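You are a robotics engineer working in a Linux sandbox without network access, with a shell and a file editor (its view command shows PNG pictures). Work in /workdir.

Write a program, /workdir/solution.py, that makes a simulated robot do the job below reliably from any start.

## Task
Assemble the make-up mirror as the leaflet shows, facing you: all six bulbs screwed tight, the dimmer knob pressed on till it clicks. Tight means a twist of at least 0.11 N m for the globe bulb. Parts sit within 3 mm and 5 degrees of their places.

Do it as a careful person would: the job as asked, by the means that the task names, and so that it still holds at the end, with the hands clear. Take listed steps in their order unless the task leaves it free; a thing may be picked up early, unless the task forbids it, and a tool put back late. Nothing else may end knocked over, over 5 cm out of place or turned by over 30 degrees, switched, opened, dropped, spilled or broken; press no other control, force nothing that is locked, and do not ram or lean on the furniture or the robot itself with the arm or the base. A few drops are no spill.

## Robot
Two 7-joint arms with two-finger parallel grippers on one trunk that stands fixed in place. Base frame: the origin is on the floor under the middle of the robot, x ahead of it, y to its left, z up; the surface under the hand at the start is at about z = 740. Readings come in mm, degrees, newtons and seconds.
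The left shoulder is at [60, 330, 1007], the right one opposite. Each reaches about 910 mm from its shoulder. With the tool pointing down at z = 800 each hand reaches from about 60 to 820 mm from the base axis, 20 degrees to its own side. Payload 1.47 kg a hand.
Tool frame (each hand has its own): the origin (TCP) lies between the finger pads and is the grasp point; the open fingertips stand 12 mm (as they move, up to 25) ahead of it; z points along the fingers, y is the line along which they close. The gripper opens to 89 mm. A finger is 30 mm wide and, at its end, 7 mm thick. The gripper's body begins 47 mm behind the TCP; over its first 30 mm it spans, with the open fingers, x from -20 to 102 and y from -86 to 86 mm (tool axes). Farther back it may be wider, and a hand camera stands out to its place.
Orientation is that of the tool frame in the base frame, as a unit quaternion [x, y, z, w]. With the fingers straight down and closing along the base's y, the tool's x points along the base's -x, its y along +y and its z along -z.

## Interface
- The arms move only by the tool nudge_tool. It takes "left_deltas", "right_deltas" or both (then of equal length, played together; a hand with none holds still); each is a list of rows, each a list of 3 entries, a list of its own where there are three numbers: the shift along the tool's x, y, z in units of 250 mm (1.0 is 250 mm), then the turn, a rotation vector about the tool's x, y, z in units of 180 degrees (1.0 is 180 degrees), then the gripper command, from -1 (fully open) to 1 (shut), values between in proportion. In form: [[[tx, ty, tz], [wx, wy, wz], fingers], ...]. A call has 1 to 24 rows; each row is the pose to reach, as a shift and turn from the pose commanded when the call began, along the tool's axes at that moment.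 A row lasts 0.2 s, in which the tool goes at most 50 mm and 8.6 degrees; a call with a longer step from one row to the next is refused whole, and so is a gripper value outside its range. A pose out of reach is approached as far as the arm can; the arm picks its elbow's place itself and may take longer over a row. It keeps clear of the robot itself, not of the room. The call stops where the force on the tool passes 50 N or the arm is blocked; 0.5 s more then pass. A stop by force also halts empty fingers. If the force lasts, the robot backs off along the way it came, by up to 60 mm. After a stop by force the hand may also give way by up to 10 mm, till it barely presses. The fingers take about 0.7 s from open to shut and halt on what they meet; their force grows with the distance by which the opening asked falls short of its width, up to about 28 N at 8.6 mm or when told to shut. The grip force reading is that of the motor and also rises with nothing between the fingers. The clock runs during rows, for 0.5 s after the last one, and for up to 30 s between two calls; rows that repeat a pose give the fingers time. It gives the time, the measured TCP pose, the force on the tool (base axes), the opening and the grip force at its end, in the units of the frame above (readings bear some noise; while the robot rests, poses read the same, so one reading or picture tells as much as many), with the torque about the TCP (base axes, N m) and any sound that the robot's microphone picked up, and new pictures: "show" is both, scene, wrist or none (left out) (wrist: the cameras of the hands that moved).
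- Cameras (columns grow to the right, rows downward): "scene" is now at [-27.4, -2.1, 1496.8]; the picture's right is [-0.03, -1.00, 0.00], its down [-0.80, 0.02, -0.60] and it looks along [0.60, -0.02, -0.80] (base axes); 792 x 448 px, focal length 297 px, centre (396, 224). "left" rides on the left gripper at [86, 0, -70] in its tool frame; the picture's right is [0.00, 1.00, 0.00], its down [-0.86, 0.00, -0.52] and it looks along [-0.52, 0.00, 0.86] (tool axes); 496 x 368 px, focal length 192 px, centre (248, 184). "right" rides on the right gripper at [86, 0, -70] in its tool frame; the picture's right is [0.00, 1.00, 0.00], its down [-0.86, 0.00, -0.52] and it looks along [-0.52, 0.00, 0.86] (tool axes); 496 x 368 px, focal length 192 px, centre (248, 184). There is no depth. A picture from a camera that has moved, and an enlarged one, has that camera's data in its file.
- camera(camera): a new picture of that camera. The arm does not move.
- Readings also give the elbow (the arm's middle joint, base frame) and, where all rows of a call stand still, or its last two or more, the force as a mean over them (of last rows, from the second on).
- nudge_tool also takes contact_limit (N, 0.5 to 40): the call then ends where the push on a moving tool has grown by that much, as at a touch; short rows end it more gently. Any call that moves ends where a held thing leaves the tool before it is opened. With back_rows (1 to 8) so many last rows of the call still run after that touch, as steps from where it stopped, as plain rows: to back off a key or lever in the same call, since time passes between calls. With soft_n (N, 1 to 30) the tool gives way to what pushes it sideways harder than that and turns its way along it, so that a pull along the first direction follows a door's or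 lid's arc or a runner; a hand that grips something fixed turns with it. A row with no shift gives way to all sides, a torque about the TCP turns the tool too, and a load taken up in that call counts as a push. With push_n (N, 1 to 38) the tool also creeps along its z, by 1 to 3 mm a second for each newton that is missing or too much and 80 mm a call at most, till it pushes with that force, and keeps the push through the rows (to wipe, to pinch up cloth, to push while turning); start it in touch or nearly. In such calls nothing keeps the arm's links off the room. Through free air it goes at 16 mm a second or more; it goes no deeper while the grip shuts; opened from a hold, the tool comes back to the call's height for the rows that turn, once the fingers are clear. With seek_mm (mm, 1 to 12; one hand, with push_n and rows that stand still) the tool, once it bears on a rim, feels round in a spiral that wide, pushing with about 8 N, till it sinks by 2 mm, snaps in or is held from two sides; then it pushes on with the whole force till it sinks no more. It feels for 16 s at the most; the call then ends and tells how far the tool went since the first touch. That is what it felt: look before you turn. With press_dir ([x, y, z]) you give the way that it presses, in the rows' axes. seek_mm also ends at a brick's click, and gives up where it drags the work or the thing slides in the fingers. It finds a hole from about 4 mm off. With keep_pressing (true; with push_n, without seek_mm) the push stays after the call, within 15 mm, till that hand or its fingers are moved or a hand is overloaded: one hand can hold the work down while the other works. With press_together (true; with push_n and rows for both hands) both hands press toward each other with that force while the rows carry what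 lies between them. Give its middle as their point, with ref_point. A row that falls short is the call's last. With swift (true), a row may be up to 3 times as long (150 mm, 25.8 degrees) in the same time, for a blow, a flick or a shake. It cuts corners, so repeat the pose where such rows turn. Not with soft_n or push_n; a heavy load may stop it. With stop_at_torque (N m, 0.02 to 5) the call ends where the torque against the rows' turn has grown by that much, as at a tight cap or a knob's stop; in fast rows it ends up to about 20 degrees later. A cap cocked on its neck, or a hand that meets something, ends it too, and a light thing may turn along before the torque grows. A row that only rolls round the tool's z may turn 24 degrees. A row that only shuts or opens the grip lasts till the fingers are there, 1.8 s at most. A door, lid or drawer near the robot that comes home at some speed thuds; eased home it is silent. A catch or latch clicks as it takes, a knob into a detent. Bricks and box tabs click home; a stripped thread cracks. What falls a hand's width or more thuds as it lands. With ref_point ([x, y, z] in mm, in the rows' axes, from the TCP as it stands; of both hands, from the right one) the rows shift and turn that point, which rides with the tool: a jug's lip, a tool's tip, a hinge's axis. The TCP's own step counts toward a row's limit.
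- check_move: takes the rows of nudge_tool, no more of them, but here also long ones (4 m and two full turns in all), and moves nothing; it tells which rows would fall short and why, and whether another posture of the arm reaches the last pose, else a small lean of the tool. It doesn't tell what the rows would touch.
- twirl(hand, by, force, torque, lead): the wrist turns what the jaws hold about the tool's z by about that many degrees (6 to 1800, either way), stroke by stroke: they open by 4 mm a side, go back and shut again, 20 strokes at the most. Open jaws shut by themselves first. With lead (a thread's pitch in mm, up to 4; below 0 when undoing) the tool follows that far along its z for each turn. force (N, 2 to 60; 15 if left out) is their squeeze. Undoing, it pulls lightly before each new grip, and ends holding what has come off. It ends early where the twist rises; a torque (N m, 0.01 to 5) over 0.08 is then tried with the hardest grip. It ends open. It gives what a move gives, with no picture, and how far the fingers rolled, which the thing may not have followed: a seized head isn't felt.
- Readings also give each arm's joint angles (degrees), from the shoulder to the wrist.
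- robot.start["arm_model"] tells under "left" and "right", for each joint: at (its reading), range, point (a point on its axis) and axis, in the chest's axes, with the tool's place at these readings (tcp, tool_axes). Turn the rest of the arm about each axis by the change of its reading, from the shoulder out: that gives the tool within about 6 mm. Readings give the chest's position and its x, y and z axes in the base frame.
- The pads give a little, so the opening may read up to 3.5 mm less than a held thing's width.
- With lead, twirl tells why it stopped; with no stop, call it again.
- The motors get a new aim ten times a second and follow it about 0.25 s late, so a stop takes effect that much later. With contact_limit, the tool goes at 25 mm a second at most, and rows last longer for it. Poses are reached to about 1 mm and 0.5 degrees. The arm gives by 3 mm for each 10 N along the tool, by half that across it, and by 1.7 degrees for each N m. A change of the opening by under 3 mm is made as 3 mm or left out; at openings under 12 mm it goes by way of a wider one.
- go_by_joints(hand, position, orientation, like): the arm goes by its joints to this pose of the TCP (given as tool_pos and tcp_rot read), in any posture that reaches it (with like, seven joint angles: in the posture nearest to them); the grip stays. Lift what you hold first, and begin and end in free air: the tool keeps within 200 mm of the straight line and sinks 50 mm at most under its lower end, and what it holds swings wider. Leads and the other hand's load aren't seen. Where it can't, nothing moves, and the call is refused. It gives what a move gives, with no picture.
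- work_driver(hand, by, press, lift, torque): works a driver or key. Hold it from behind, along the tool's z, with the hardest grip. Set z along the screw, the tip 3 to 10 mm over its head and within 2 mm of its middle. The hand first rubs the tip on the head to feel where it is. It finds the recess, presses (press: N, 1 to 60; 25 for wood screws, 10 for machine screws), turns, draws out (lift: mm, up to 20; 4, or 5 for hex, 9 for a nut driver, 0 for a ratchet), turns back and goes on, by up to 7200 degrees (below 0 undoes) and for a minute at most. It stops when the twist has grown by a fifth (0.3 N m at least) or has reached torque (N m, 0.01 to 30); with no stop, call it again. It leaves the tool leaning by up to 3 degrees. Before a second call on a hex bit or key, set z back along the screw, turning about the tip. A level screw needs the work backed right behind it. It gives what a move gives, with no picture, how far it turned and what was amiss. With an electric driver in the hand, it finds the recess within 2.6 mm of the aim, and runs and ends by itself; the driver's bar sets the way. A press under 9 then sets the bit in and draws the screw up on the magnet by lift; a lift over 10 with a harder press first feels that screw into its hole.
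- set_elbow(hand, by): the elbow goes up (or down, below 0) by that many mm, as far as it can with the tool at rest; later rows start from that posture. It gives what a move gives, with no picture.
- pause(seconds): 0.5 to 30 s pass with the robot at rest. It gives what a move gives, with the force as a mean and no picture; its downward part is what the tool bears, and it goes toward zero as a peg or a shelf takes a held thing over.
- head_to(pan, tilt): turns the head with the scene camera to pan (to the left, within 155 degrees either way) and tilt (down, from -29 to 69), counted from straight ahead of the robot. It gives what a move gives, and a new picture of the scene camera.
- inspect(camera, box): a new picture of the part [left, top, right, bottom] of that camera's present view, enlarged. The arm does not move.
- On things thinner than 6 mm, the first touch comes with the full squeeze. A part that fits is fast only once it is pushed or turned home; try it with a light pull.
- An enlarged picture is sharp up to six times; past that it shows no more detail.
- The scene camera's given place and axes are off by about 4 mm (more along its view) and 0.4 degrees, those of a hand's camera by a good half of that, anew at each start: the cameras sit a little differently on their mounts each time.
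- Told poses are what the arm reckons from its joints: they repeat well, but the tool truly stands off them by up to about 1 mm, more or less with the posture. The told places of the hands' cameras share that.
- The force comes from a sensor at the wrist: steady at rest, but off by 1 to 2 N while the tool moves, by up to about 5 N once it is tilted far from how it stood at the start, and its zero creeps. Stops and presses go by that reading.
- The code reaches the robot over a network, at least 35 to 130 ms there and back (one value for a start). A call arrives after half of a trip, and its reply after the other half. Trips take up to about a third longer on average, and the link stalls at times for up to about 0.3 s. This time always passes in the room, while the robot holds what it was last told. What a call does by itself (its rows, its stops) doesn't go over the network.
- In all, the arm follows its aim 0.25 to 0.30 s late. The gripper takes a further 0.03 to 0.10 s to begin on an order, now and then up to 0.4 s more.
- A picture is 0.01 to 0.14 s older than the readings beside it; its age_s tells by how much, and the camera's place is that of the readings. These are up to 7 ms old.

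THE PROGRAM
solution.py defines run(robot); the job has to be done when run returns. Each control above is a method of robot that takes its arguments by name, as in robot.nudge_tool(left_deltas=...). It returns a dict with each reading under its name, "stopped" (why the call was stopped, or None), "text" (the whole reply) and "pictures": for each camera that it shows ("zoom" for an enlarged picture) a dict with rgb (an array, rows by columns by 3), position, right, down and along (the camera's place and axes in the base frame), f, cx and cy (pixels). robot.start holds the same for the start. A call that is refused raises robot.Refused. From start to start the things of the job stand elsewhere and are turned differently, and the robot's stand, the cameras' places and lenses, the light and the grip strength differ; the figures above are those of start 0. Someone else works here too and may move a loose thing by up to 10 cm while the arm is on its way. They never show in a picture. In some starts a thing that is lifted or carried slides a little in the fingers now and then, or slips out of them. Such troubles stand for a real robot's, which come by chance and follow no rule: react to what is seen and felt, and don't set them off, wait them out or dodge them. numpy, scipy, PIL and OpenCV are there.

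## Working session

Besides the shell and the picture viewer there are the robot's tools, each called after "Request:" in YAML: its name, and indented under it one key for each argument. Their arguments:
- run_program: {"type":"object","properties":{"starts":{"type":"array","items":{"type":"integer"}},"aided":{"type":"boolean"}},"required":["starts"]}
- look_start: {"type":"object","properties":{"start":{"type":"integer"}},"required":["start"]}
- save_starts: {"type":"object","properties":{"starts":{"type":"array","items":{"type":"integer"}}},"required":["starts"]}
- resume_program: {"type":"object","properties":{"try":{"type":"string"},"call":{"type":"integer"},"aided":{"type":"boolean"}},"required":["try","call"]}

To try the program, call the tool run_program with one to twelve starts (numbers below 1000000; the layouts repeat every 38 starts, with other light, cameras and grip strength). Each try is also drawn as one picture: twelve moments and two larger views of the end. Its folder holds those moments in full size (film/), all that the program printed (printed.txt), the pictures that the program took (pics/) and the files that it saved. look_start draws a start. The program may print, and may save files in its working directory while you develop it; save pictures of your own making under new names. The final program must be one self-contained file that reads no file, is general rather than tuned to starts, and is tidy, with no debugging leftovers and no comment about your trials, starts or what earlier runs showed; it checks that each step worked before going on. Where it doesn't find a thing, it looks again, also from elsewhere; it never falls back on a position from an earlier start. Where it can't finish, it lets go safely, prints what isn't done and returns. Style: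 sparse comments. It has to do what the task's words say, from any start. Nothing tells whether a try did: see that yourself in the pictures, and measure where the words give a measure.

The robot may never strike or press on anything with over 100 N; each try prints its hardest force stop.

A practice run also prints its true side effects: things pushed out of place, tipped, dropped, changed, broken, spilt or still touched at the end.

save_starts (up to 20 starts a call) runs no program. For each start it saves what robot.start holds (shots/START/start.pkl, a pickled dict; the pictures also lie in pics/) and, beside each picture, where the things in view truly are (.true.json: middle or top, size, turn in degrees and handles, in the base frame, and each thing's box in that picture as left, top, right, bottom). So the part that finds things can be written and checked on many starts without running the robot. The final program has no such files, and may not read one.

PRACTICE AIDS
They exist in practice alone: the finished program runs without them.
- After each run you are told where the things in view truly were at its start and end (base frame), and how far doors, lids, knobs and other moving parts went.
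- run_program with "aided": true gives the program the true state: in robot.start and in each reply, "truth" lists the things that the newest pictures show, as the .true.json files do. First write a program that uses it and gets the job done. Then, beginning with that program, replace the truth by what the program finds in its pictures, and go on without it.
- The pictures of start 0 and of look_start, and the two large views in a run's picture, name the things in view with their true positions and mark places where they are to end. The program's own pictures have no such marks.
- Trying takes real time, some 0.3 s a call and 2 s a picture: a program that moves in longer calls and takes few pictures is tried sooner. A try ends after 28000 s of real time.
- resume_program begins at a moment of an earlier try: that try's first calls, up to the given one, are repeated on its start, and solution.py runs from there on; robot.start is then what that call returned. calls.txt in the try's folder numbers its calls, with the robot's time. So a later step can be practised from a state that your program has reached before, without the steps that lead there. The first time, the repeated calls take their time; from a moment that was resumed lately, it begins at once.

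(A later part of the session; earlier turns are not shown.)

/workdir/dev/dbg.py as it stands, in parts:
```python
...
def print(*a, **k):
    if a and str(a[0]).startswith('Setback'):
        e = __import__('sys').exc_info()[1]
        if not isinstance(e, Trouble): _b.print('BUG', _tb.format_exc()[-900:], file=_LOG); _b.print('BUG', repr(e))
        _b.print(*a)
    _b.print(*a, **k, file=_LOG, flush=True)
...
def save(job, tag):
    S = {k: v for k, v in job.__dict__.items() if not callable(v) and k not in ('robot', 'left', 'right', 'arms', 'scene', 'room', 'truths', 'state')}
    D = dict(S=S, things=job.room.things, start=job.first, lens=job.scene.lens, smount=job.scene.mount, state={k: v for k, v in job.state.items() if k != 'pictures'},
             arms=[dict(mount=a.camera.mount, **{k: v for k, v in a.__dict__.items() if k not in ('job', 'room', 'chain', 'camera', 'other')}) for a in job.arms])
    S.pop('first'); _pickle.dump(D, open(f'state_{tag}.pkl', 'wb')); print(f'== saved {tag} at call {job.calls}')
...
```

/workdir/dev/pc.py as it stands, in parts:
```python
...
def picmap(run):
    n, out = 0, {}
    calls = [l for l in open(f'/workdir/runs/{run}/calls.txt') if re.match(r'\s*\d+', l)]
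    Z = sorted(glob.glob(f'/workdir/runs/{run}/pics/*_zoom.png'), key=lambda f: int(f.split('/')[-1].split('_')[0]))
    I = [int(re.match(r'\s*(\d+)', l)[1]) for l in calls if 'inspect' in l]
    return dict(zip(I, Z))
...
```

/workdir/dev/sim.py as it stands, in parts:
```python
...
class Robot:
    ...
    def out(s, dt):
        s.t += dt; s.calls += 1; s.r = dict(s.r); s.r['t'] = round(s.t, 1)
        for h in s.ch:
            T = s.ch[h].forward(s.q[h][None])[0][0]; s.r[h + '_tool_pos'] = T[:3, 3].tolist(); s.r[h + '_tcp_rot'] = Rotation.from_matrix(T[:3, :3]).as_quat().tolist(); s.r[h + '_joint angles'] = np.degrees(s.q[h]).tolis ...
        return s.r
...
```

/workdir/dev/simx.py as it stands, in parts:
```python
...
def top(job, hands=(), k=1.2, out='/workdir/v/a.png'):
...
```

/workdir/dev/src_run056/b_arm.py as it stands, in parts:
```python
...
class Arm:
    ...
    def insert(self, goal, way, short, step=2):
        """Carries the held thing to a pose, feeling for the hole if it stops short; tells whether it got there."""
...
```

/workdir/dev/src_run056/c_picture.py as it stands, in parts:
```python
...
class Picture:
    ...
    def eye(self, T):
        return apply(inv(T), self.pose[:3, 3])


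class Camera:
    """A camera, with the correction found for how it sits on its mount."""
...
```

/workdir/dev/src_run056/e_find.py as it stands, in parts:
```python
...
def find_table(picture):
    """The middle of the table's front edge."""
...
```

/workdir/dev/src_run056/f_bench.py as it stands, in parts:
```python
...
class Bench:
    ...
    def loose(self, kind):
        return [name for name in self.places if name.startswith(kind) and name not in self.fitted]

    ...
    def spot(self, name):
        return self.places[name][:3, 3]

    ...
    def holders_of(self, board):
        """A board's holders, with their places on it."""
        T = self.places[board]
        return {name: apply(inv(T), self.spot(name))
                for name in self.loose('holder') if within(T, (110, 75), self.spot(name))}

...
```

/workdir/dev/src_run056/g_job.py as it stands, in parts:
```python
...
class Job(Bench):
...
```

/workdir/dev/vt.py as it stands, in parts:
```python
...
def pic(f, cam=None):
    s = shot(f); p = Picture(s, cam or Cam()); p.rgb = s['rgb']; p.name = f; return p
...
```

```bash
cd /workdir; cat src/b_arm.py; grep -n "def find_cloth" -A28 src/e_find.py; sed -n 1,45p src/d_parts.py
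```

```text
# ---------------------------------------------------------------- the room and the arms

PARKED = np.radians([-8, -42, 0, 130, 0, 92, 0])
LENS = np.array([86., 0, -70])


def tip_depth(width):
    return np.interp(width, [0, 18, 48, 70, 89], [24, 25, 23, 18.5, 12])


def hand_balls(width):
    """Spheres (x, y, z, radius) in the tool frame that stand for the hand."""
    tip, half = tip_depth(width), width / 2
    knuckle = np.array([np.interp(width, [18, 48, 89], v) for v in ([50, 62, 76], [-46, -54, -68])])
    root = np.array([half + 12, tip - 48])
    finger = [(x, half + 3.5, tip - 3.5, 3.6) for x in (-12, -4, 4, 12)]
    finger += [(x, half + 6.5, tip - back, 6.6) for x in (-9.5, 0, 9.5) for back in (15, 27, 39)]
    finger += [(x, half + 2, tip - back, 2) for x in (-14, 14) for back in (10, 20, 30, 40)]
    finger += [(0, *(root + (knuckle - root) * s), 12) for s in (0, .5, 1)]
    finger += [(0, 50, -80, 14), (4, 28, -71, 25), (4, 24, -105, 30)]
    finger += [(x, y, -52, 5) for x in (-16, 24) for y in (7, 21)]
    body = [(4, 0, -71, 25), (0, 0, -135, 42), (90, 0, -80, 21), (60, 0, -100, 20), (-42, 0, -100, 20)]
    return np.array(finger + [(x, -y, z, r) for x, y, z, r in finger] + body)


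def alike(A, B):
    return (np.abs(A - B)[:3] < (.3, .3, .3, 90)).all()


def as_balls(shape):
    rows = []
    for T, half, rounding in shape:
        half = (half[0], *half)[-3:]
        r = min(half)
        ticks = [np.linspace(r - h, h - r, 1 + int(np.ceil((h - r) / 14))) for h in half]
        rows += [(*p, r + rounding) for p in apply(T, np.stack(np.meshgrid(*ticks), -1).reshape(-1, 3))]
    return np.array(rows)


class Room:
    """Named obstacles, each a list of (pose, half sizes, rounding): boxes or, with two sizes, cylinders."""

    def __init__(self, things):
        self.things = things

    def clearance(self, centres, radii, skip=(), extra=()):
        """The smallest gap between each set of spheres and the obstacles."""
        gap = np.full(centres.shape[:-2], 200.0)
        points = centres.reshape(-1, 3).astype('f4')
        if not len(points):
            return gap
        low, high = points.min(0) - 150, points.max(0) + 150
        boxes = [b for name, bs in self.things.items() if name not in skip for b in bs]
        for T, half, radius in boxes + list(extra):
            span = np.abs(T[:3, :3]) @ (half[0], *half)[-3:] + radius
            if np.any(T[:3, 3] + span < low) or np.any(T[:3, 3] - span > high):
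                continue
            B = inv(T).astype('f4')
            d = np.abs(B[:3, :3] @ points.T + B[:3, 3:])
            d = (d if len(half) == 3 else np.stack([np.hypot(d[0], d[1]), d[2]])) - np.array(half, 'f4')[:, None]
            d = np.sqrt((np.maximum(d, 0) ** 2).sum(0)) + np.minimum(d.max(0), 0)
            gap = np.minimum(gap, (d.reshape(centres.shape[:-1]) - radii).min(-1) - radius)
        return gap

    def hand_clearance(self, poses, balls, skip=()):
        poses = np.asarray(poses)
        centres = balls[:, :3] @ np.swapaxes(poses[..., :3, :3], -1, -2) + poses[..., None, :3, 3]
        return self.clearance(centres, balls[:, 3], skip)


class Chain:
    """Kinematics of one arm, for many postures at once."""

    RADII = np.array([70, 62, 60, 58, 58, 58, 55, 50, 48, 46, 46, 46, 45, 44, 42])

    def __init__(self, model, chest):
        self.zero, self.limits = np.radians(model['at']), np.radians(model['range'])
        self.points = apply(chest, model['point'])
        self.axes = unit(model['axis']) @ chest[:3, :3].T
        self.tool = chest @ pose(model['tcp'], Rotation.from_matrix(np.array(model['tool_axes']).T).as_matrix())
        self.skew = np.array([np.cross(np.eye(3), a) for a in self.axes])
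        self.skew2 = self.skew @ self.skew

    def forward(self, q):
        n = len(q)
        R, t = np.tile(np.eye(3), (n, 1, 1)), np.zeros((n, 3))
        points, axes = np.empty((n, 7, 3)), np.empty((n, 7, 3))
        sin, cos = np.sin(q - self.zero)[..., None, None], np.cos(q - self.zero)[..., None, None]
        for i in range(7):
            points[:, i], axes[:, i] = R @ self.points[i] + t, R @ self.axes[i]
            R = R @ (np.eye(3) + sin[:, i] * self.skew[i] + (1 - cos[:, i]) * self.skew2[i])
            t = points[:, i] - R @ self.points[i]
        T = np.zeros((n, 4, 4))
        T[:, :3, :3], T[:, :3, 3], T[:, 3, 3] = R, t, 1
        return T @ self.tool, points, axes

    def step(self, q, goal, damping=1e-5):
        T, points, axes = self.forward(q)
        J = np.concatenate([np.cross(axes, T[:, None, :3, 3] - points) / 1000, axes], 2)
        E = goal[..., :3, :3] @ T[:, :3, :3].transpose(0, 2, 1)
        w = (E[:, [2, 0, 1], [1, 2, 0]] - E[:, [1, 2, 0], [2, 0, 1]]) / 2
        w = unit(w) * np.arctan2(norm(w), (np.trace(E, axis1=1, axis2=2) - 1) / 2)[:, None]
        e = np.c_[(goal[..., :3, 3] - T[:, :3, 3]) / 1000, w]
        dq = (J @ np.linalg.solve(J.transpose(0, 2, 1) @ J + damping * np.eye(6), e[..., None]))[..., 0]
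        dq /= np.maximum(1, np.abs(dq).max(1, keepdims=True) / .5)
        return q + dq, norm(e * [1000, 1000, 1000, 100, 100, 100])

    def margin(self, q):
        room = np.degrees(np.minimum(q - self.limits[:, 0], self.limits[:, 1] - q))
        room[..., 3] = np.minimum(room[..., 3], np.degrees(q[..., 3]) - 28)
        return room.min(-1)

    def solve(self, goal, seeds):
        q = seeds
        for i in range(24):
            q, error = self.step(q, goal, 1e-3 if i < 14 else 1e-6)
        q = wrap(q, 2 * np.pi)
        return q[(error < .2) & (self.margin(q) > 0)]

    def follow(self, q, poses):
        """Postures that the arm passes along these poses, and the worst miss."""
        path, worst = [q], np.zeros(len(q))
        for T in poses:
            for _ in range(3):
                q, error = self.step(q, T)
            path.append(q)
            worst = np.maximum(worst, error)
        return np.stack(path, 1), worst

    def links(self, q):
        """Tool poses and the centres of spheres that stand for the arm."""
        T, p, a = self.forward(q.reshape(-1, 7))
        shoulder, upper, elbow, wrist, flange, z = p[:, 1], p[:, 2], p[:, 3], p[:, 4], p[:, 6], T[:, :3, 2]
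        fore = a[:, 4] * np.sign(((elbow - wrist) * a[:, 4]).sum(1))[:, None]
        centres = np.stack([shoulder, shoulder * .67 + upper * .33, shoulder * .33 + upper * .67,
                            upper * .5 + elbow * .5, elbow + 45 * a[:, 3], elbow - 45 * a[:, 3],
                            wrist + 280 * fore, wrist + 200 * fore, wrist + 120 * fore, wrist + 50 * fore,
                            wrist + 40 * a[:, 5], wrist - 40 * a[:, 5],
                            flange - 105 * z, flange - 65 * z, flange - 25 * z], 1)
        return T.reshape(*q.shape[:-1], 4, 4), centres.reshape(*q.shape[:-1], -1, 3)


class Arm:
    """One arm with its hand and camera."""

    def __init__(self, job, side):
        self.job, self.side, self.room = job, side, job.room
        self.sign = 1 if side == 'left' else -1
        start = job.robot.start
        self.chain = Chain(start['arm_model'][side], pose(start['chest position'], np.array(start['chest axes']).T))
        self.width = self.reading('opening')
        self.held, self.grasp, self.source, self.vain = None, np.eye(4), None, []
        rotation = Rotation.from_quat(self.reading('tcp_rot'))
        self.bias = start['pictures'][side]['position'] - self.reading('tool_pos') - rotation.apply(LENS)
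        self.camera = Camera(job, side, lambda: self.pose)
        self.other, self.rng = None, np.random.default_rng(0)

    def reading(self, name):
        return np.array(self.job.state[f'{self.side}_{name}'], float)

    @property
    def pose(self):
        return pose(self.reading('tool_pos') + self.bias, Rotation.from_quat(self.reading('tcp_rot')).as_matrix())

    @property
    def joints(self):
        return np.radians(self.reading('joint angles'))

    @property
    def opening(self):
        return float(self.reading('opening'))

    @property
    def twist(self):
        return self.reading('torque') @ self.pose[:3, 2]

    @property
    def inward(self):
        """The level direction from the hand toward the shoulder."""
        return unit((self.chain.points[1] - self.pose[:3, 3]) * (1, 1, 0))

    @property
    def parked(self):
        return np.abs(self.joints - PARKED).max() < .3

    def balls(self, width=None):
        width = max(self.width, self.opening) if width is None else width
        if not self.held:
            return hand_balls(width)
        load = as_balls(SHAPES[self.held.split()[0]])
        return np.vstack([hand_balls(width), np.c_[apply(inv(self.grasp), load[:, :3]), load[:, 3]]])

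    @property
    def load(self):
        """The pose of the held thing."""
        return self.pose @ inv(self.grasp)

    def strain(self, poses):
        """A rough cost for poses near the end of the arm's reach."""
        poses = np.asarray(poses)
        stretch = norm(poses[..., :3, 3] - 269 * poses[..., :3, 2] - self.chain.points[1])
        return np.where(stretch > 725, np.inf, (np.maximum(0, stretch - 620) + np.maximum(0, 300 - stretch)) / 25)

    def as_obstacle(self):
        T, centres = self.chain.links(self.joints)
        hand = [(T @ shift(0, 0, -70), (20, 70, 45), 15), (T @ shift(70, 0, -85), (15, 0, 0), 22),
                (T @ shift(0, 0, -5), (10, self.opening / 2 + 8, 22), 7)]
        return [(shift(c), (0, 0, 0), r) for c, r in zip(centres, Chain.RADII)] + hand

    def gaps(self, q, skip=(), width=None):
        """Clearance of the arm's links and of the hand in these postures."""
        T, centres = self.chain.links(q)
        balls, other = self.balls(width), self.other.as_obstacle()
        hand = balls[:, :3] @ np.swapaxes(T[..., :3, :3], -1, -2) + T[..., None, :3, 3]
        base = [(shift(*self.chain.points[0, :2], 850), (0, 0, 160), 75)]
        arm = np.minimum(self.room.clearance(centres[..., 1:, :], Chain.RADII[1:], (), other),
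                         self.room.clearance(centres[..., 8:, :], Chain.RADII[8:], self.room.things, base))
        return arm, self.room.clearance(hand, balls[:, 3], skip, other + base)

    # -- plain moves

    def rows(self, steps, **options):
        fingers = float(np.clip(1 - 2 * self.width / 89, -1, 1))
        rows = [[(S[:3, 3] / 250).tolist(), (rotvec(S) / 180).tolist(), fingers] for S in steps]
        stopped = self.job.call('nudge_tool', **{f'{self.side}_deltas': rows}, **options)['stopped']
        if stopped and 'left the tool' in stopped:
            raise Slipped('a thing slipped out of the fingers')
        return stopped

    def move(self, *poses, step=45, swing=8, settle=0, width=None, **options):
        """Goes along straight lines; tells whether a touch stopped it."""
        self.width = self.width if width is None else width
        path = between([self.pose, *poses], step, swing)
        path += path[-1:] * settle
        while path:
            back = inv(self.pose)
            if self.rows([back @ T for T in path[:24]], **options):
                if not options:
                    raise Trouble('the arm was stopped')
                return True
            if 'out of reach' in self.job.state['text']:
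                raise Trouble('a pose was out of reach')
            path = path[24:]
        return False

    def roll(self, degrees, advance=0., pace=22, axis=np.eye(4), **options):
        """Rolls the hand about the z of a pose in its own frame; tells whether something stopped it."""
        n = max(1, int(np.ceil(abs(degrees) / pace)))
        step = axis @ shift(0, 0, advance / n) @ turn(Z, degrees / n) @ inv(axis)
        for count in map(len, np.array_split(range(n), -(-n // 23))):
            if self.rows([np.linalg.matrix_power(step, min(i + 1, count)) for i in range(count + 1)], **options):
                return True
        return False

    def press(self, way, force, rows=2, **options):
        self.rows([np.eye(4)] * rows, push_n=force, press_dir=(way @ self.pose[:3, :3]).tolist(), **options)

    def insert(self, goal, way, short, step=2):
        """Carries the held thing to a pose, feeling for the hole if it stops short; tells whether it got there."""
        def left():
            return (goal - self.load)[:3, 3] @ way

        self.move(goal @ self.grasp, step=step, settle=1, contact_limit=2.5)
        for seek in (False, True):
            if seek and left() > short:
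                self.press(way, 5, seek_mm=4)
            before = np.inf
            while short < left() < before - 1.5:
                before = left()
                self.press(way, 5, 4)
        return left() <= short

    def grip(self, width):
        self.width = width
        self.rows([np.eye(4)])
        return self.opening

    # -- planned moves

    def rate(self, paths, misses, skip, width):
        """A cost in seconds for how cramped each joint path is."""
        cost = np.full(len(paths), np.inf)
        margin = self.chain.margin(paths).min(1)
        pace = np.degrees(np.abs(np.diff(paths, axis=1)).max((1, 2), initial=0))
        ok = (misses < .5) & (margin > 3) & (pace < 25)
        if ok.any():
            arm, hand = self.gaps(paths[ok], skip, width)
            arm = arm.min(1)
            flipped = np.maximum(0, np.abs(paths[ok, -1, 4]) - 1.7) + np.maximum(0, .3 - paths[ok, -1, 5])
            flipped += 3 * np.maximum(0, paths[ok, :, 3].max(1) - 2.6)
            cost[ok] = (np.maximum(0, 18 - margin[ok]) ** 2 * .04 + np.maximum(0, 60 - arm) ** 2 * .004
                        + np.maximum(0, pace[ok] - 10) * .4 + 2.5 * flipped
                        + np.where((arm < 13) | (hand[:, 0] < 2), np.inf, 0))
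        return cost

    def postures(self, poses, skip=(), width=None, count=48):
        """Postures at the first pose from which the arm can follow the rest, with costs."""
        low, high = [-110, -50, -150, 40, -170, -60, -170], [110, 90, 150, 150, 170, 150, 170]
        seeds = np.radians(self.rng.uniform(low, high, (count, 7)))
        seeds[:count // 4] = self.joints + self.rng.normal(0, .3, (count // 4, 7))
        q = self.chain.solve(poses[0], seeds)
        if not len(q):
            return q, np.zeros(0)
        cost = self.rate(*self.chain.follow(q, between(poses, 30, 8)), skip, width)
        return q[np.isfinite(cost)], cost[np.isfinite(cost)]

    def passable(self, a, b, skip):
        """Whether going by the joints from postures a to b stays well clear."""
        s = np.linspace(0, 1, int(np.clip(np.abs(b - a).max() / .12, 8, 30)))
        paths = a[:, None] + (b - a)[:, None] * s[:, None]
        p = self.chain.forward(paths.reshape(-1, 7))[0][:, :3, 3].reshape(len(a), -1, 3)
        chord = p[:, :1] + (p[:, -1:] - p[:, :1]) * s[:, None]
        ok = (norm(p - chord).max(1) < 170) & (p[..., 2].min(1) > p[:, [0, -1], 2].min(1) - 35)
        if ok.any():
            gone = norm(np.diff(p[ok], axis=1, prepend=p[ok, :1])).cumsum(1) / 4
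            clear = np.ones(ok.sum(), bool)
            for gap in self.gaps(paths[ok], skip):
                need = np.minimum(30, np.minimum(gap[:, :1] + gone, gap[:, -1:] + gone[:, -1:] - gone) - 4)
                clear &= (gap >= need).all(1)
            ok[ok] = clear
        return ok

    def route(self, goals, costs, skip=()):
        """Grows two trees of free moves till they meet: gives the cost, the goal's index and the postures to go by."""
        def seconds(a, b):
            return 1 + np.degrees(np.abs(a - b).max(-1)) / 50

        rng = self.rng
        trees, tried = ([(0, 0, [self.joints])], [(c, i, [q]) for i, (c, q) in enumerate(zip(costs, goals))]), set()
        for _ in range(9):
            tips = [np.array([way[-1] for _, _, way in tree]) for tree in trees]
            total = np.add.outer(*[[c for c, _, _ in tree] for tree in trees]) + seconds(tips[0][:, None], tips[1])
            pairs = [p for p in zip(*np.unravel_index(np.argsort(total, None), total.shape)) if p not in tried][:60]
            tried.update(pairs)
            for a, b in (np.transpose(pairs[n:n + 12]) for n in range(0, len(pairs), 12)):
                for k in np.flatnonzero(self.passable(tips[0][a], tips[1][b], skip)):
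                    return total[a[k], b[k]], trees[1][b[k]][1], trees[0][a[k]][2][1:] + trees[1][b[k]][2][::-1]
            for tree, own, others in zip(trees, tips, tips[::-1]):
                parents, aims = rng.integers(len(own), size=150), others[rng.integers(len(others), size=150)]
                q = own[parents] + (aims - own[parents]) * rng.uniform(0, .6, (150, 1))
                q += rng.normal(0, 1, q.shape) * rng.choice([.12, .25, .5], (150, 1))
                sound = (self.chain.margin(q) > 6) & (q[:, 5] > np.minimum(.2, own[parents, 5] - .2))
                gap = np.where(sound, np.minimum(*self.gaps(q, skip)), 0)
                keep = np.flatnonzero(gap > 45)[:40]
                for k in keep[self.passable(own[parents[keep]], q[keep], skip)][:16] if len(keep) else ():
                    cost, index, way = tree[parents[k]]
                    tree.append((cost + seconds(way[-1], q[k]), index, way + [q[k]]))
        return np.inf, 0, None

    def straight(self, poses, skip, width):
        """The cost of going on to these poses along straight lines from where the arm is."""
        lead = between([self.pose, poses[0]], 30, 8)
        path, miss = self.chain.follow(self.joints[None], lead + between(poses, 30, 8))
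        gap = self.gaps(path[0, :len(lead) + 1], skip)[1]
        if gap.min() < min(20, gap[0] - 3, gap[-1] - 3):
            return np.inf
        return self.rate(path[:, 1:], miss, skip, width)[0] + .17 * len(lead)

    def plan(self, options, skip=(), width=None):
        """Picks among (cost, poses), shunning where it has just failed: gives the index and the postures to go by."""
        options = [(cost + 8 * sum(alike(poses[0], T) for T in self.vain), poses) for cost, poses in options]
        order = sorted((i for i, o in enumerate(options) if np.isfinite(o[0])), key=lambda i: options[i][0])
        order = order[:30] + order[30::1 + len(order) // 50]
        for count in (48, 200):
            goals, choice, usable = [], (np.inf, 0, []), 0
            for i in order:
                base, poses = options[i]
                if usable >= 3 and base > min(choice[0], *(g[0] + 2 for g in goals)) - 1 or usable >= 12:
                    break
                q, cost = self.postures(poses, skip, width, count)
                if len(q):
                    cost, far = base + cost, np.degrees(np.abs(q - self.joints).max(1)) / 50
                    goals += [(cost[k], i, q[k], far[k]) for k in np.argsort(cost + far)[:4]]
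                    choice, usable = min(choice, (base + self.straight(poses, skip, width), i, [])), usable + 1
            goals = sorted((g for g in goals if g[0] + g[3] + 1 < choice[0]), key=lambda g: g[0] + g[3])[:8]
            if goals:
                cost, k, way = self.route([g[2] for g in goals], [g[0] for g in goals], skip)
                choice = (cost, goals[k][1], way) if cost < choice[0] else choice
            if np.isfinite(choice[0]):
                return choice[1:]
        raise Cramped(f'the {self.side} arm finds no way there')

    def reach(self, options, skip=(), width=None, step=45):
        """Goes to the first pose of the best option and gives that option's index."""
        for _ in range(3):
            index, way = self.plan(options, skip, width)
            if self.go(way):
                if not way or width not in (None, self.width):
                    self.move(options[index][1][0], step=step, width=width, settle=1)
                return index
        raise Trouble(f'the {self.side} arm does not keep to its way')

    def go(self, way):
        """Goes by the joints through these postures, in short legs; tells whether the arm kept to them."""
        for goal in way:
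            poses = self.chain.forward(np.linspace(self.joints, goal, 9))[0]
            swing = norm(rotvec(inv(poses[:-1]) @ poses[1:])).sum()
            length = norm(np.diff(poses[:, :3, 3], axis=0)).sum()
            legs = 1 + int(max(np.degrees(np.abs(goal - self.joints).max()) / 40, swing / 36, length / 200))
            for q in np.linspace(self.joints, goal, legs + 1)[1:]:
                T, centres = self.chain.links(q)
                try:
                    stopped = self.job.call('go_by_joints', hand=self.side, position=T[:3, 3].tolist(),
                                            orientation=Rotation.from_matrix(T[:3, :3]).as_quat().tolist(),
                                            like=np.degrees(q).tolist())['stopped']
                except self.job.robot.Refused:
                    return False
                if stopped:
                    raise (Slipped if 'left the tool' in stopped else Trouble)(stopped)
                if norm(self.chain.links(self.joints)[1] - centres).max() > 45:
                    return False
        return True

    def park(self):
        """Draws the arm back beside the table, out of the scene camera's view."""
        for _ in range(3):
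            way = [] if self.parked else self.route([PARKED], [0])[2]
            if way is not None and self.go(way):
                return
        raise Trouble(f'the {self.side} arm finds no way back')

    def travel(self, *poses, **options):
        self.reach([(0, poses)], **options)
35:def find_cloth(picture, centre, reach):
36-    """Boxes round large pink heaps."""
37-    points, layers, seen = picture.from_above(level(centre, TABLE + 20), reach, 8)
38-    pink = layers @ np.float32(PINK)
39-    count, labels = cv2.connectedComponents(((pink > np.median(pink[seen]) + .45) & seen).astype('u1'))
40-    heaps = [points[labels == i] for i in range(1, count) if (labels == i).sum() > 130]
41-    return [(shift((h.min(0) + h.max(0)) / 2), (*np.ptp(h, axis=0)[:2] / 2, 50), 0) for h in heaps]
42-
43-
44-def find_frame(picture, centre, reach, askew=False):
45-    spots = blobs(picture, GOLD, 9, level(centre, FRAME_REST + 19), reach + 120, 20)
46-    layout, guesses = SOCKETS * [1, 1, 0], []
47-    for a in spots:
48-        for b in spots[np.abs(norm(spots - a) - 90) < 8]:
49-            yaw = np.degrees(np.arctan2(*(a - b)[1::-1])) - 90
50-            for socket in layout[:4]:
51-                T = spun(level(a, FRAME_REST), [yaw], socket)[0]
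52-                misses = norm(apply(T, layout)[:, None, :2] - spots[:, :2]).min(1)
53-                guesses.append((np.exp(-(misses / 10) ** 2).sum(), T))
54-    score, T = best(match(picture, frame_outline, [T @ turn(Z, a) for a in (-2, 0, 2)], 8)
55-                    for _, T in sorted(guesses, key=lambda g: -g[0])[:6])
56-    if T is None:
57-        return score, T
58-    T = settle(picture, frame_outline, T)[1]
59-    if askew and score < .7:
60-        poses = [T @ motion((0, 0, sink, a, b, c))
61-                 for sink in (0, -20) for a in (-8, 0, 8) for b in (-9, 0, 9) for c in range(-9, 10, 3)]
62-        tries = sorted((match(picture, frame_outline, [P], 12) for P in poses), key=lambda f: -f[0])[:4]
63-        A = best(fit([picture], frame_outline, P, (8, 8, 15, 5, 5, 3), 8) for _, P in tries)[1]


# ---------------------------------------------------------------- the parts

PARTS = 'foot', 'knob', 'dish', 'frame'
BOARD_TOP, REST_TOP, FOOT_TOP, FRAME_REST, FRAME_TOP = TABLE + np.array([8, 11, 20, 41, 50])
TABLE_HALF, TABLE_DEPTH = 615, 820

# The frame's origin is the middle of its plate: x across, y up, z out of its face.
SOCKETS = np.array([(x, y, 25.) for y in (90, 0, -90) for x in (-74, 74)])
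TONGUE_END = np.array([0, -182., 0])
# The foot's origin is under its middle: x to its right, y to its back.
SLOT, RING, SHAFT = np.array([0, 29, 54.]), np.array([-60, -18.2, 20]), np.array([66, -22, 20.])
SEATS = {'knob': shift(SHAFT + 19 * Z), 'dish': shift(RING + 26 * Z),
         'frame': pose((0, 29, 204), np.array([X, Z, -Y]).T)}
# A board's origin is the middle of its floor; y points to the side with the holders.
HOLDERS = np.array([(x, 30, 13.) for x in (-75, -15, 45)])
# A bulb's origin is the centre of its globe; z points to its base.
GLOBE, BULB_TIP = 20., 41.

SHAPES = {
    'bulb': [(shift(0, 0, 0), (0, 0, 0), GLOBE), (shift(0, 0, 19), (0, 0, 0), 10.5), (shift(0, 0, 31), (0, 0, 4), 7)],
    'knob': [(shift(0, 0, -9), (13, 9), 0)],
    'dish': [(shift(0, 0, -13), (28, 13), 0)],
    'foot': [(shift(0, 0, 10), (100, 57.5, 10), 0), (shift(SLOT - 17 * Z), (33, 17, 17), 0),
             (shift(RING + 2.5 * Z), (25, 2.5), 0), (shift(SHAFT + 7 * Z), (3, 7), 0)],
    'frame': [(shift(0, 0, 0), (98, 120, 9), 0), (shift(0, -151, 0), (23, 31, 9), 0)]
    + [(shift(s - 8 * Z), (11, 8), 0) for s in SOCKETS],
    'rest': [(shift(0, -35, -35), (95, 155, 6), 0)] + [(shift(0, y, -21), (88, 13, 12), 0) for y in (95, -92)],
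    'board': [(shift(0, 0, -2.5), (110, 75, 5.5), 0)],
    'holder': [(shift(0, 0, -6.5), (13.7, 6.5), 0)],
    'leaflet': [(turn(Y, 20) @ shift(15, 0, 142), (15, 212, 142), 0), (shift(145, 0, 130), (55, 212, 135), 0)],
}


def socket_outline(eye):
    return drum(eye, np.zeros(3), 11.05, 13.7, GOLD, 16)


def mouth_outline(eye):
    """A socket seen from close by."""
    near = unit(eye * [1, 1, 0])
    lip, floor = ring(-1.4 * Z, 7.4, GOLD, 24, -1), ring(-14.4 * Z, 7.4, GOLD, 24, -1)
    return np.vstack([drum(eye, -.4 * Z, 11.5, 13.6, GOLD, 32), ring(np.zeros(3), 8.7, ANY, 24),
                      lip[lip[:, :3] @ near > 4], floor[floor[:, :3] @ near < -4]])
```

```bash
cd /workdir; cat > dev/hem.py <<'EOF'
import os; os.environ['FAKE'] = '1'
exec(open('/workdir/dev/simx.py').read())
def load(path):
    global W
    D = pickle.load(open(path, 'rb'))
    class Wd: pass
    W = Wd(); W.start = D['start']; W.rng = np.random.default_rng(0); W.log = []
    robot = Robot(W); job = robot.job = Job(robot)
    robot.q = {h: np.radians(D['state'][h + '_joint angles']) for h in robot.ch}; job.state = robot.out(0)
    job.scene = Camera(job, 'scene', lambda: np.eye(4)) if 0 else None
    job.__dict__.update(D['S']); job.room.things = D['things']
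    for a, d in zip(job.arms, D['arms']): d.pop('mount'); a.__dict__.update(d); a.bias = np.zeros(3)
    W.table = job.table; W.bulbs = [job.places[n] for n in job.loose('bulb')]; W.round = {}; W.foot = job.places['foot']; W.frame = job.places.get('frame')
    W.cloth = job.room.things['cloth']; W.leaflet = job.places.get('leaflet'); W.boards = [job.places[n] for n in job.loose('board')]
    W.holders = [np.array([job.spot(h) for h in job.holders_of(n)]) for n in job.loose('board')]
    return job
if __name__ == '__main__':
    ims = []
    for p in ('runs/059_start29/state_cramped151.pkl', 'runs/059_start35/state_cramped139.pkl'):
        job = load(p); ims.append(top(job, k=1.))
        for n in job.loose('bulb'): print(n, job.spot(n).round(), job.places[n][:3, 2].round(2), n in job.seen)
        print('cloth', [(T[:3, 3].round(), h) for T, h, r in job.room.things['cloth']], job.table, job.spot('frame'), job.spot('rest'))
    Image.fromarray(np.vstack(ims)).save('v/a.png')
EOF
python3 dev/hem.py
```

```text
bulb 16 [659. 302. 761.] [-0.04 -1.    0.06] True
bulb 18 [ 297. -383.  760.] [-0. -0. -1.] False
bulb 14 [ 502. -352.  768.] [ 0.38 -0.86 -0.33] True
bulb 19 [414. 108. 760.] [0.74 0.39 0.54] True
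bulb 17 [485. 241. 769.] [-0.1  -0.93 -0.34] True
bulb 15 [ 603. -367.  768.] [-0.07 -0.93 -0.35] True
cloth [(array([ 716., -562.,  760.]), (np.float64(168.0), np.float64(104.0), 50))] [278. -70. 740.] [444.8  -29.28 780.99] [444.8  -29.28 780.99]
bulb 15 [535. 282. 769.] [ 0.92 -0.13 -0.37] True
bulb 16 [ 626. -452.  760.] [-0.67  0.74 -0.05] True
bulb 18 [ 731. -256.  760.] [-0. -0. -1.] False
bulb 19 [ 443. -386.  760.] [-0. -0. -1.] False
bulb 20 [808. 254. 760.] [-0. -0. -1.] False
bulb 17 [612. 159. 769.] [ 0.98 -0.2  -0.03] True
cloth [(array([ 703., -566.,  760.]), (np.float64(108.0), np.float64(104.0), 50))] [173. -58. 740.] [493.42 -20.34 781.  ] [493.42 -20.34 781.  ]
```

View /workdir/v/a.png

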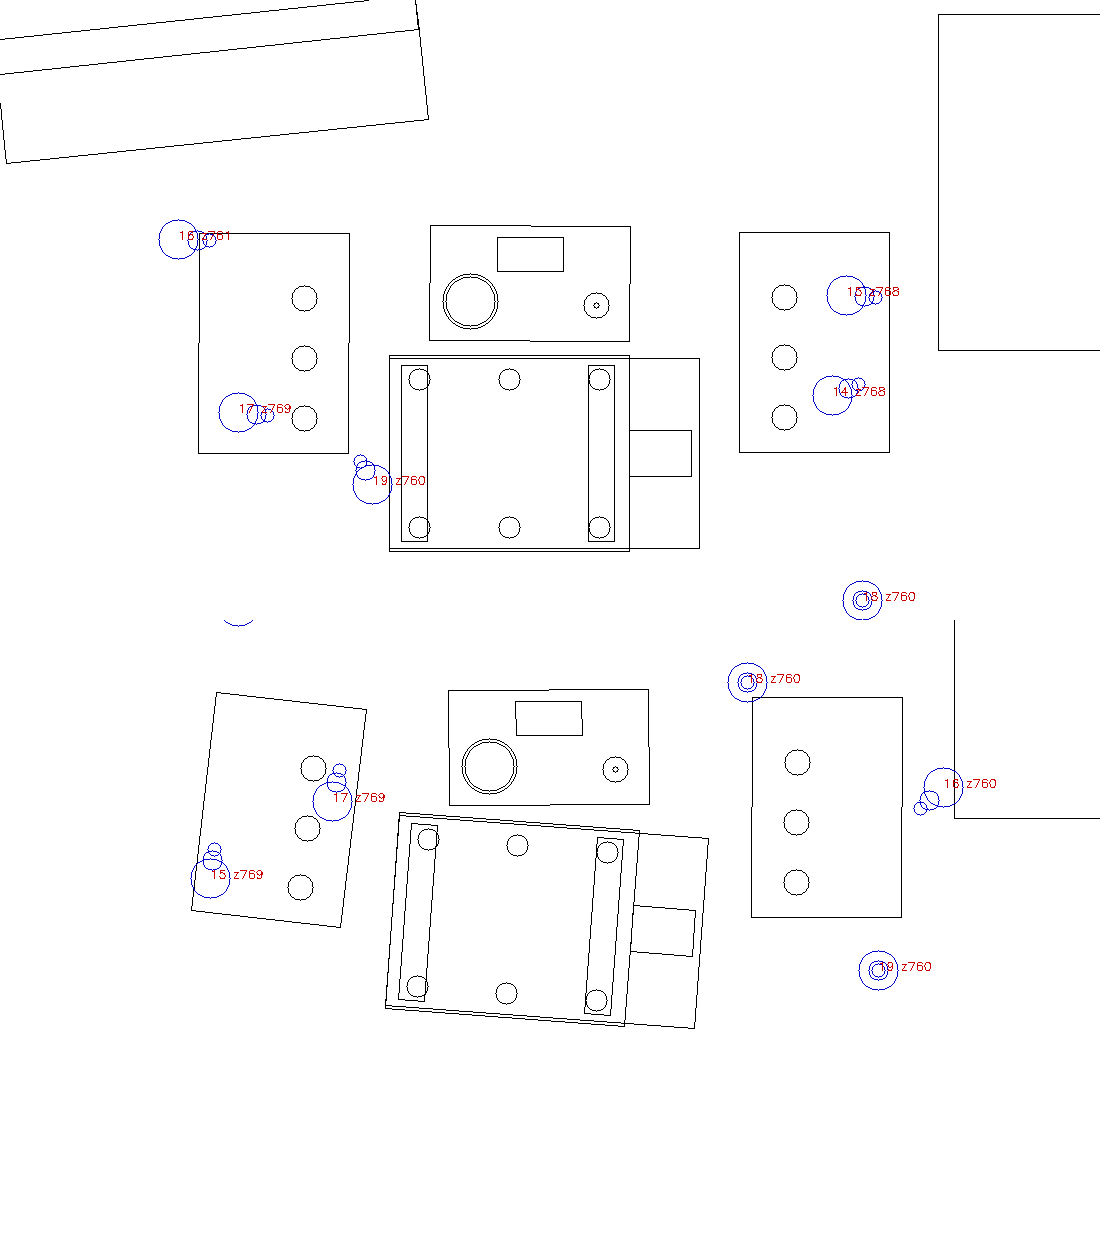

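```bash
cd /workdir; sed -n 1,34p src/e_find.py; cat > dev/tb.py <<'EOF'
import os, glob, re, json; os.environ['FAKE'] = '1'
exec(open('/workdir/dev/lay.py').read().split('if __name__')[0])
runs = sorted(glob.glob('runs/05[5-9]_start*') + glob.glob('runs/04[169]_start*') + glob.glob('runs/050_start*'))
if __name__ == '__main__':
  for r in runs:
    f = r + '/pics/001_scene.png'
    if not os.path.exists(f): continue
    s = int(r.split('start')[1]); print(r[5:], s % 38, find_table(pic(f))[:2].round(), end=' | ')
EOF
time python3 dev/tb.py; ls runs/059_start35 | tr '\n' ' '; grep -n "look_round\|bulb 16" runs/059_start35/log.txt | head; grep -n "def pic" -A8 dev/*.py | head -30
```

```text
# ---------------------------------------------------------------- finding things

def best(found):
    return max(found, key=lambda f: f[0], default=(0, None))


def spun(point, yaws, anchor=(0, 0, 0)):
    return [shift(point) @ turn(Z, yaw) @ shift(np.negative(anchor)) for yaw in yaws]


def within(T, half, points):
    return (np.abs(apply(inv(T), points)[..., :2]) < half).all(-1)


def level(point, z):
    return np.array([point[0], point[1], z])


def settle(picture, outline, T, yaw=2):
    """Refines the pose of something that stands level at a known height."""
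    return fit([picture], outline, T, (5, 5, .3, .05, .05, yaw), 4)


def find_table(picture):
    """The middle of the table's front edge."""
    point = np.array([280, 0, TABLE])
    for way in (Y, X, Y):
        guesses = [point + s * way for s in range(-260, 261, 3)]
        point = max(guesses, key=lambda p: evidence(picture, table_outline, shift(p)))
    return point


041_start158 6 [155.  83.] | 041_start20 20 [ 266. -115.] | 041_start21 21 [ 317. -115.] | 041_start22 22 [323. -61.] | 041_start23 23 [230.  38.] | 041_start24 24 [326. -61.] | 041_start25 25 [317.  23.] | 041_start26 26 [272. -70.] | 046_start393 13 [272. -61.] | 046_start398 18 [272.  41.] | 046_start419 1 [ 281. -118.] | 046_start421 3 [ 218. -121.] | 046_start424 6 [182.  86.] | 046_start425 7 [272.  35.] | 046_start428 10 [176.  26.] | 046_start429 11 [ 362. -124.] | 046_start434 16 [ 278. -112.] | 046_start437 19 [230.  35.] | 046_start438 20 [ 272. -109.] | 046_start439 21 [ 320. -118.] | 049_start494 0 [275.  50.] | 049_start495 1 [ 272. -106.] | 049_start497 3 [ 245. -109.] | 049_start499 5 [227.  41.] | 049_start500 6 [173.  86.] | 049_start502 8 [221.  86.] | 049_start505 11 [ 368. -106.] | 049_start508 14 [272. -70.] | 050_start496 2 [236.  32.] | 050_start498 4 [326.  35.] | 050_start499 5 [227.  41.] | 050_start500 6 [173.  86.] | 050_start501 7 [281.  35.] | 050_start503 9 [ 272. -124.] | 050_start504 10 [176.  41.] | 050_start505 11 [ 368. -106.] | 055_start570 0 [278.  35.] | 055_start571 1 [ 272. -103.] | 055_start583 13 [254. -61.] | 055_start585 15 [275.  38.] | 055_start586 16 [ 278. -109.] | 055_start588 18 [281.  38.] | 055_start589 19 [224.  35.] | 055_start591 21 [ 326. -109.] | 055_start592 22 [308. -61.] | 055_start594 24 [320. -58.] | 055_start595 25 [329.  38.] | 055_start596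 26 [278. -64.] | 056_start583 13 [254. -61.] | 056_start592 22 [308. -58.] | 056_start596 26 [278. -64.] | 056_start610 2 [230.  38.] | 056_start612 4 [320.  32.] | 056_start615 7 [272.  41.] | 056_start617 9 [ 272. -112.] | 056_start620 12 [ 374. -133.] | 056_start622 14 [275. -79.] | 056_start625 17 [185. -58.] | 056_start628 20 [ 287. -106.] | 056_start631 23 [221.  35.] | 057_start648 2 [233.  29.] | 057_start650 4 [323.  26.] | 057_start653 7 [278.  26.] | 057_start655 9 [ 278. -115.] | 057_start658 12 [ 365. -115.] | 057_start659 13 [269. -64.] | 057_start660 14 [302. -55.] | 057_start663 17 [185. -70.] | 057_start666 20 [ 272. -115.] | 057_start668 22 [329. -61.] | 057_start669 23 [224.  35.] | 057_start672 26 [281. -70.] | 058_start27 27 [314. -79.] | 058_start28 28 [335. -58.] | 058_start29 29 [278. -70.] | 058_start30 30 [272.  38.] | 058_start31 31 [227. -19.] | 058_start32 32 [326.  29.] | 058_start33 33 [230. -70.] | 058_start34 34 [143. -64.] | 058_start35 35 [173. -61.] | 058_start36 36 [326.  38.] | 058_start37 37 [227.  95.] | 059_start29 29 [278. -70.] | 059_start35 35 [173. -58.] | calls.txt film film.png log.txt pics printed.txt solution.py state_c114.pkl state_c139.pkl state_c52.pkl state_c88.pkl state_cramped139.pkl 55:    bulb 16 at [623.9 -450.8 749.3] err [6.9 -7.8 -9.7] yaw -26.6/-137.0 tilt 0.0/88 (#52)
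108:>> look_round right
111:    bulb 16 at [618.5 -443.8 759.2] err [1.5 -0.8 0.2] yaw 41.5/-137.0 tilt 87.2/88 (#94)
147:>> look_round left
dev/pc.py:3:def picmap(run):
dev/pc.py-4-    n, out = 0, {}
dev/pc.py-5-    calls = [l for l in open(f'/workdir/runs/{run}/calls.txt') if re.match(r'\s*\d+', l)]
dev/pc.py-6-    Z = sorted(glob.glob(f'/workdir/runs/{run}/pics/*_zoom.png'), key=lambda f: int(f.split('/')[-1].split('_')[0]))
dev/pc.py-7-    I = [int(re.match(r'\s*(\d+)', l)[1]) for l in calls if 'inspect' in l]
dev/pc.py-8-    return dict(zip(I, Z))
dev/pc.py-9-if __name__ == '__main__':
dev/pc.py-10-    import sys
dev/pc.py-11-    from PIL import Image
--
dev/vt.py:11:def pic(f, cam=None):
dev/vt.py-12-    s = shot(f); p = Picture(s, cam or Cam()); p.rgb = s['rgb']; p.name = f; return p
dev/vt.py-13-def zooms(d): return sorted(glob.glob(d + '/pics/*_zoom.png'))
dev/vt.py-14-def draw(p, items, sc=2, crop=None):
dev/vt.py-15-    im = cv2.resize(p.rgb, None, fx=sc, fy=sc, interpolation=cv2.INTER_CUBIC); U = []
dev/vt.py-16-    for outline, T in items:
dev/vt.py-17-        e, u, n = p.trace(outline(p.eye(T)), T); U.append(u)
dev/vt.py-18-        for a, b in zip(u, n):
dev/vt.py-19-            q = ((a + .5) * sc - .5); cv2.circle(im, tuple((q * 8).astype(int)), 8, (0, 255, 255), -1, cv2.LINE_AA, 3)
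real	0m38.490s
user	0m37.776s
sys	0m0.625s
```

```bash
cd /workdir; grep -n "def see_round" -A62 src/h_foot.py; grep -n "self.stand\b" src/*.py | head; grep -n "self.table" src/*.py | wc -l
```

```text
96:    def see_round(self, arm, name, refit):
97-        """Looks closely where and how the knob or the dish rests; tells whether it is upright."""
98-        self.look_round(arm, self.spot(name))
99-        spot = self.spot(name)
100-        picture = arm.camera.look(spot, 2 * ROUND[name][2])
101-        rough = way_up(picture, name, find_resting(picture, name, level(spot, self.floor(spot)))[1])
102-        upright = rough[2, 2] > .7
103-        share, T = refit(picture, shift(rough[:3, 3])) if upright else fit_tumbled(picture, name, rough)
104-        if upright and name == 'dish' and share < .6:
105-            share, T = best([(share, T), fit_perched(picture, shift(rough[:3, 3]))])
106-        if share < .45:
107-            self.empty.append(spot)
108-            raise Trouble(f'the {name} is not where it was')
109-        self.note(name, T)
110-        return upright
111-
112-    def make_room(self, arm, name):
113-        T = self.places[name]
114-        self.stand_bulbs(lambda: self.in_the_way(name))
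115-        arm.other.park()
116-        self.note(name, T)
117-
118-    def tipping_grasps(self, name):
119-        """(cost, grasp, pose over the ground) for each way to turn a tumbled part toward upright, or only move it."""
120-        (radius, height), T = ROUND[name][2:], self.places[name]
121-        size, middle, on_head, ways = 2 * radius, apply(T, -9 * Z), bool(T[2, 2] < -.7), []
122-        offsets = [shift(x, 0, z - tip_depth(size)) for z in (8, 5, 3, 1, -1) for x in (0, -3, 3, -6, 6)]
123-        headings = range(0, 360, 30) if on_head else [yaw_of(T @ turn(Y, 90))]
124-        tips = [(toward, *tip) for toward in headings for tip in TIPPING[2 * on_head:]]
125-        for toward, tilt, roll, swing in tips + [(headings[0] + a, 0, 0, 0) for a in range(0, 360, 15)]:
126-            E = turn(heading(toward + 90), swing, middle) @ T
127-            low = apply(E, -height / 2 * Z)[2] - abs(E[2, 2]) * height / 2 - radius * norm(E[:2, 2])
128-            E = shift(-middle[0], -middle[1], TABLE + 2 - low) @ E
129-            grasps = inv(T) @ leaning(middle, tilt, toward, roll) @ offsets
130-            gaps = self.room.hand_clearance(E @ grasps, hand_balls(size + 11), set(self.room.things) - {'table'})
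131-            clear = np.flatnonzero(np.minimum(gaps, self.grip_room(T @ grasps, size, name)) > .7)
132-            ways += [(i / 3 - swing / 20 + 20 * (swing == 0), grasps[i], E) for i in clear[:1]]
133-        return ways
134-
135-    def tip_round(self, arm, name):
136-        """Turns the tumbled knob or dish by about a quarter and lets it topple on a free spot."""
137-        self.make_room(arm, name)
138-        size, spot, ways = 2 * ROUND[name][2], self.free_spot(arm, name)[1], self.tipping_grasps(name)
139-        if not ways:
140-            raise Cramped(f'the {name} is hemmed in')
141-
142-        def refit(picture, T):
143-            return fit_tumbled(picture, name, T)
144-
145-        E = ways[self.take(arm, name, [(cost, G, None) for cost, G, _ in ways], size, refit, slack=8.5)][2]
146-        self.lift(arm)
147-        ends = np.array([flat(*spot[:2], 0, yaw) @ E @ arm.grasp for yaw in range(0, 360, 30)])
148-        gaps = self.roomy(ends, size + 11, (name, 'table'))
149-        costs = arm.strain(ends) + np.where(gaps > 2, np.maximum(0, 10 - gaps), np.inf)
150-        P = ends[arm.reach([(c, [shift(0, 0, 60) @ P, P, P @ shift(0, 0, -65)]) for c, P in zip(costs, ends)])]
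151-        arm.move(shift(0, 0, 8) @ P, step=20)
152-        arm.move(shift(0, 0, -2) @ P, step=2, settle=1, contact_limit=2.5)
153-        self.release(arm, size + 11)
154-
155-    def fetch_round(self, name, size, refit, depths, rolls):
156-        """Brings the knob or the dish over its seat on the foot; gives the arm that holds it."""
157-        arm, seat, tips = self.arm_for(name), SEATS[name], 0
158-        if self.in_a_row in (2, 4) and abs(self.spot(name)[1] - self.table[1]) < 200:
src/g_job.py:36:        self.righted, self.raised, self.stand = False, None, None
src/g_job.py:99:                any(within(T, (150, 105), self.spot(name)) for T in (self.places.get('foot', self.stand), self.stand))]
src/h_foot.py:76:        self.stand = self.foot_goal(self.lying())
src/h_foot.py:78:        goal = self.stand = self.foot_goal()
13
```

```bash
cd /workdir; grep -n "def table_outline" -A10 src/d_parts.py; grep -n "^def evidence" -A22 src/c_picture.py; grep -n "def from_above" -A14 src/c_picture.py; sed -n 1,12p src/c_picture.py; python3 - <<'EOF'
import sys; sys.path.insert(0,'dev')
from pc import picmap
from PIL import Image
m = picmap('059_start35'); c = sorted(k for k in m if 88 < k < 96); print(c)
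S = Image.new('RGB', (1288, 896))
S.paste(Image.open('runs/058_start35/pics/001_scene.png'), (0,0)); S.paste(Image.open('runs/058_start34/pics/001_scene.png'), (0,448))
S.paste(Image.open(m[c[0]]).resize((496,368)), (792,0)); S.paste(Image.open(m[c[-1]]).resize((496,368)), (792,448)); S.save('v/a.png')
EOF
```

```text
119:def table_outline(eye):
120-    return oblong(np.array([TABLE_DEPTH / 2, 0, 0]), (TABLE_DEPTH / 2, TABLE_HALF), WOOD, 30)
121-
122-
123-def leaflet_outline(eye):
124-    return np.vstack([line((0, -210, 0), (0, 210, 0), -X, PALE, 24)] +
125-                     [line((0, 210 * s, 0), (22, 210 * s, 60), s * Y, PALE, 5) for s in (1, -1)])
126-
127-
128-def globe_outline(eye):
129-    return ball(eye, GLOBE, PALE)
242:def evidence(picture, outline, T, blur=1):
243-    """How much more the picture speaks for a thing's edges than against them."""
244-    edges, u, normals = picture.trace(outline(picture.eye(T)), T)
245-    if not len(edges):
246-        return 0
247-    step = normals * max(1.5, blur * picture.scale(T[:3, 3]))
248-    return (np.tanh(contrast(picture.at(u - step) - picture.at(u + step), edges[:, 9:]) / .25) - .4).sum()
249-
250-
251-def darkness(picture, T, points, across):
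252-    """How much darker a thin line through a thing's points is than both its sides."""
253-    strips = apply(T, points[:, None] + np.linspace(-1, 1, 9)[:, None] * across)
254-    light = picture.at(picture.project(strips))[..., 0].mean(0)
255-    return min(light[0], light[-1]) - light.min()
256-
257-
258-def fit(pictures, outline, T, spread, slack=3., mount=None):
259-    """Refines a pose till the outline lies on the pictures' edges: (share of it that does, pose).
260-
261-    spread holds the pose's doubt along and about its own axes; mount, if given, that of the camera's mount."""
262-    camera, share = pictures[0].camera, 0
263-    doubt = np.r_[spread, np.zeros(6) if mount is None else mount]
264-    free, values, first = np.flatnonzero(doubt), np.zeros(12), camera.mount
63:    def from_above(self, centre, reach, cell):
64-        """The points of a level grid, what the picture shows there, and which of them it shows."""
65-        s = np.arange(-reach, reach + 1, cell)
66-        points = np.asarray(centre) + np.dstack([*np.meshgrid(s, s, indexing='ij'), np.zeros((len(s), len(s)))])
67-        pixels = self.project(points)
68-        return points, self.at(pixels), self.shows(pixels)
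69-
70-    def trace(self, edges, T):
71-        """Where a thing's edges fall: those in view, their pixels and their outward normals."""
72-        view = inv(self.pose) @ T
73-        u, along, out = (self.project(edges[:, :3] + .1 * d, view) for d in (0, edges[:, 3:6], edges[:, 6:9]))
74-        normals = unit((along - u)[:, ::-1] * [1, -1])
75-        normals *= np.sign(((out - u) * normals).sum(1))[:, None]
76-        ok = self.shows(u)
77-        return edges[ok], u[ok], normals[ok]


# ---------------------------------------------------------------- pictures

# Weights on a picture's layers (light, red over blue, magenta over green) that tell a thing from its ground.
ANY, GOLD, PINK, WOOD = (0, 0, 0), (0, .6, -.5), (0, 0, 1), (0, 1, 0)
PALE, DARK, SHADE = (1, -.5, 0), (-.5, -1, 0), (-1, 0, 0)
LAYERS = np.float32([[1 / 3, 1, 1], [1 / 3, 0, -2], [1 / 3, -1, 1]])


def camera_pose(shot):
    return pose(shot['position'], np.array([shot['right'], shot['down'], shot['along']]).T)
[93, 94, 95]
```

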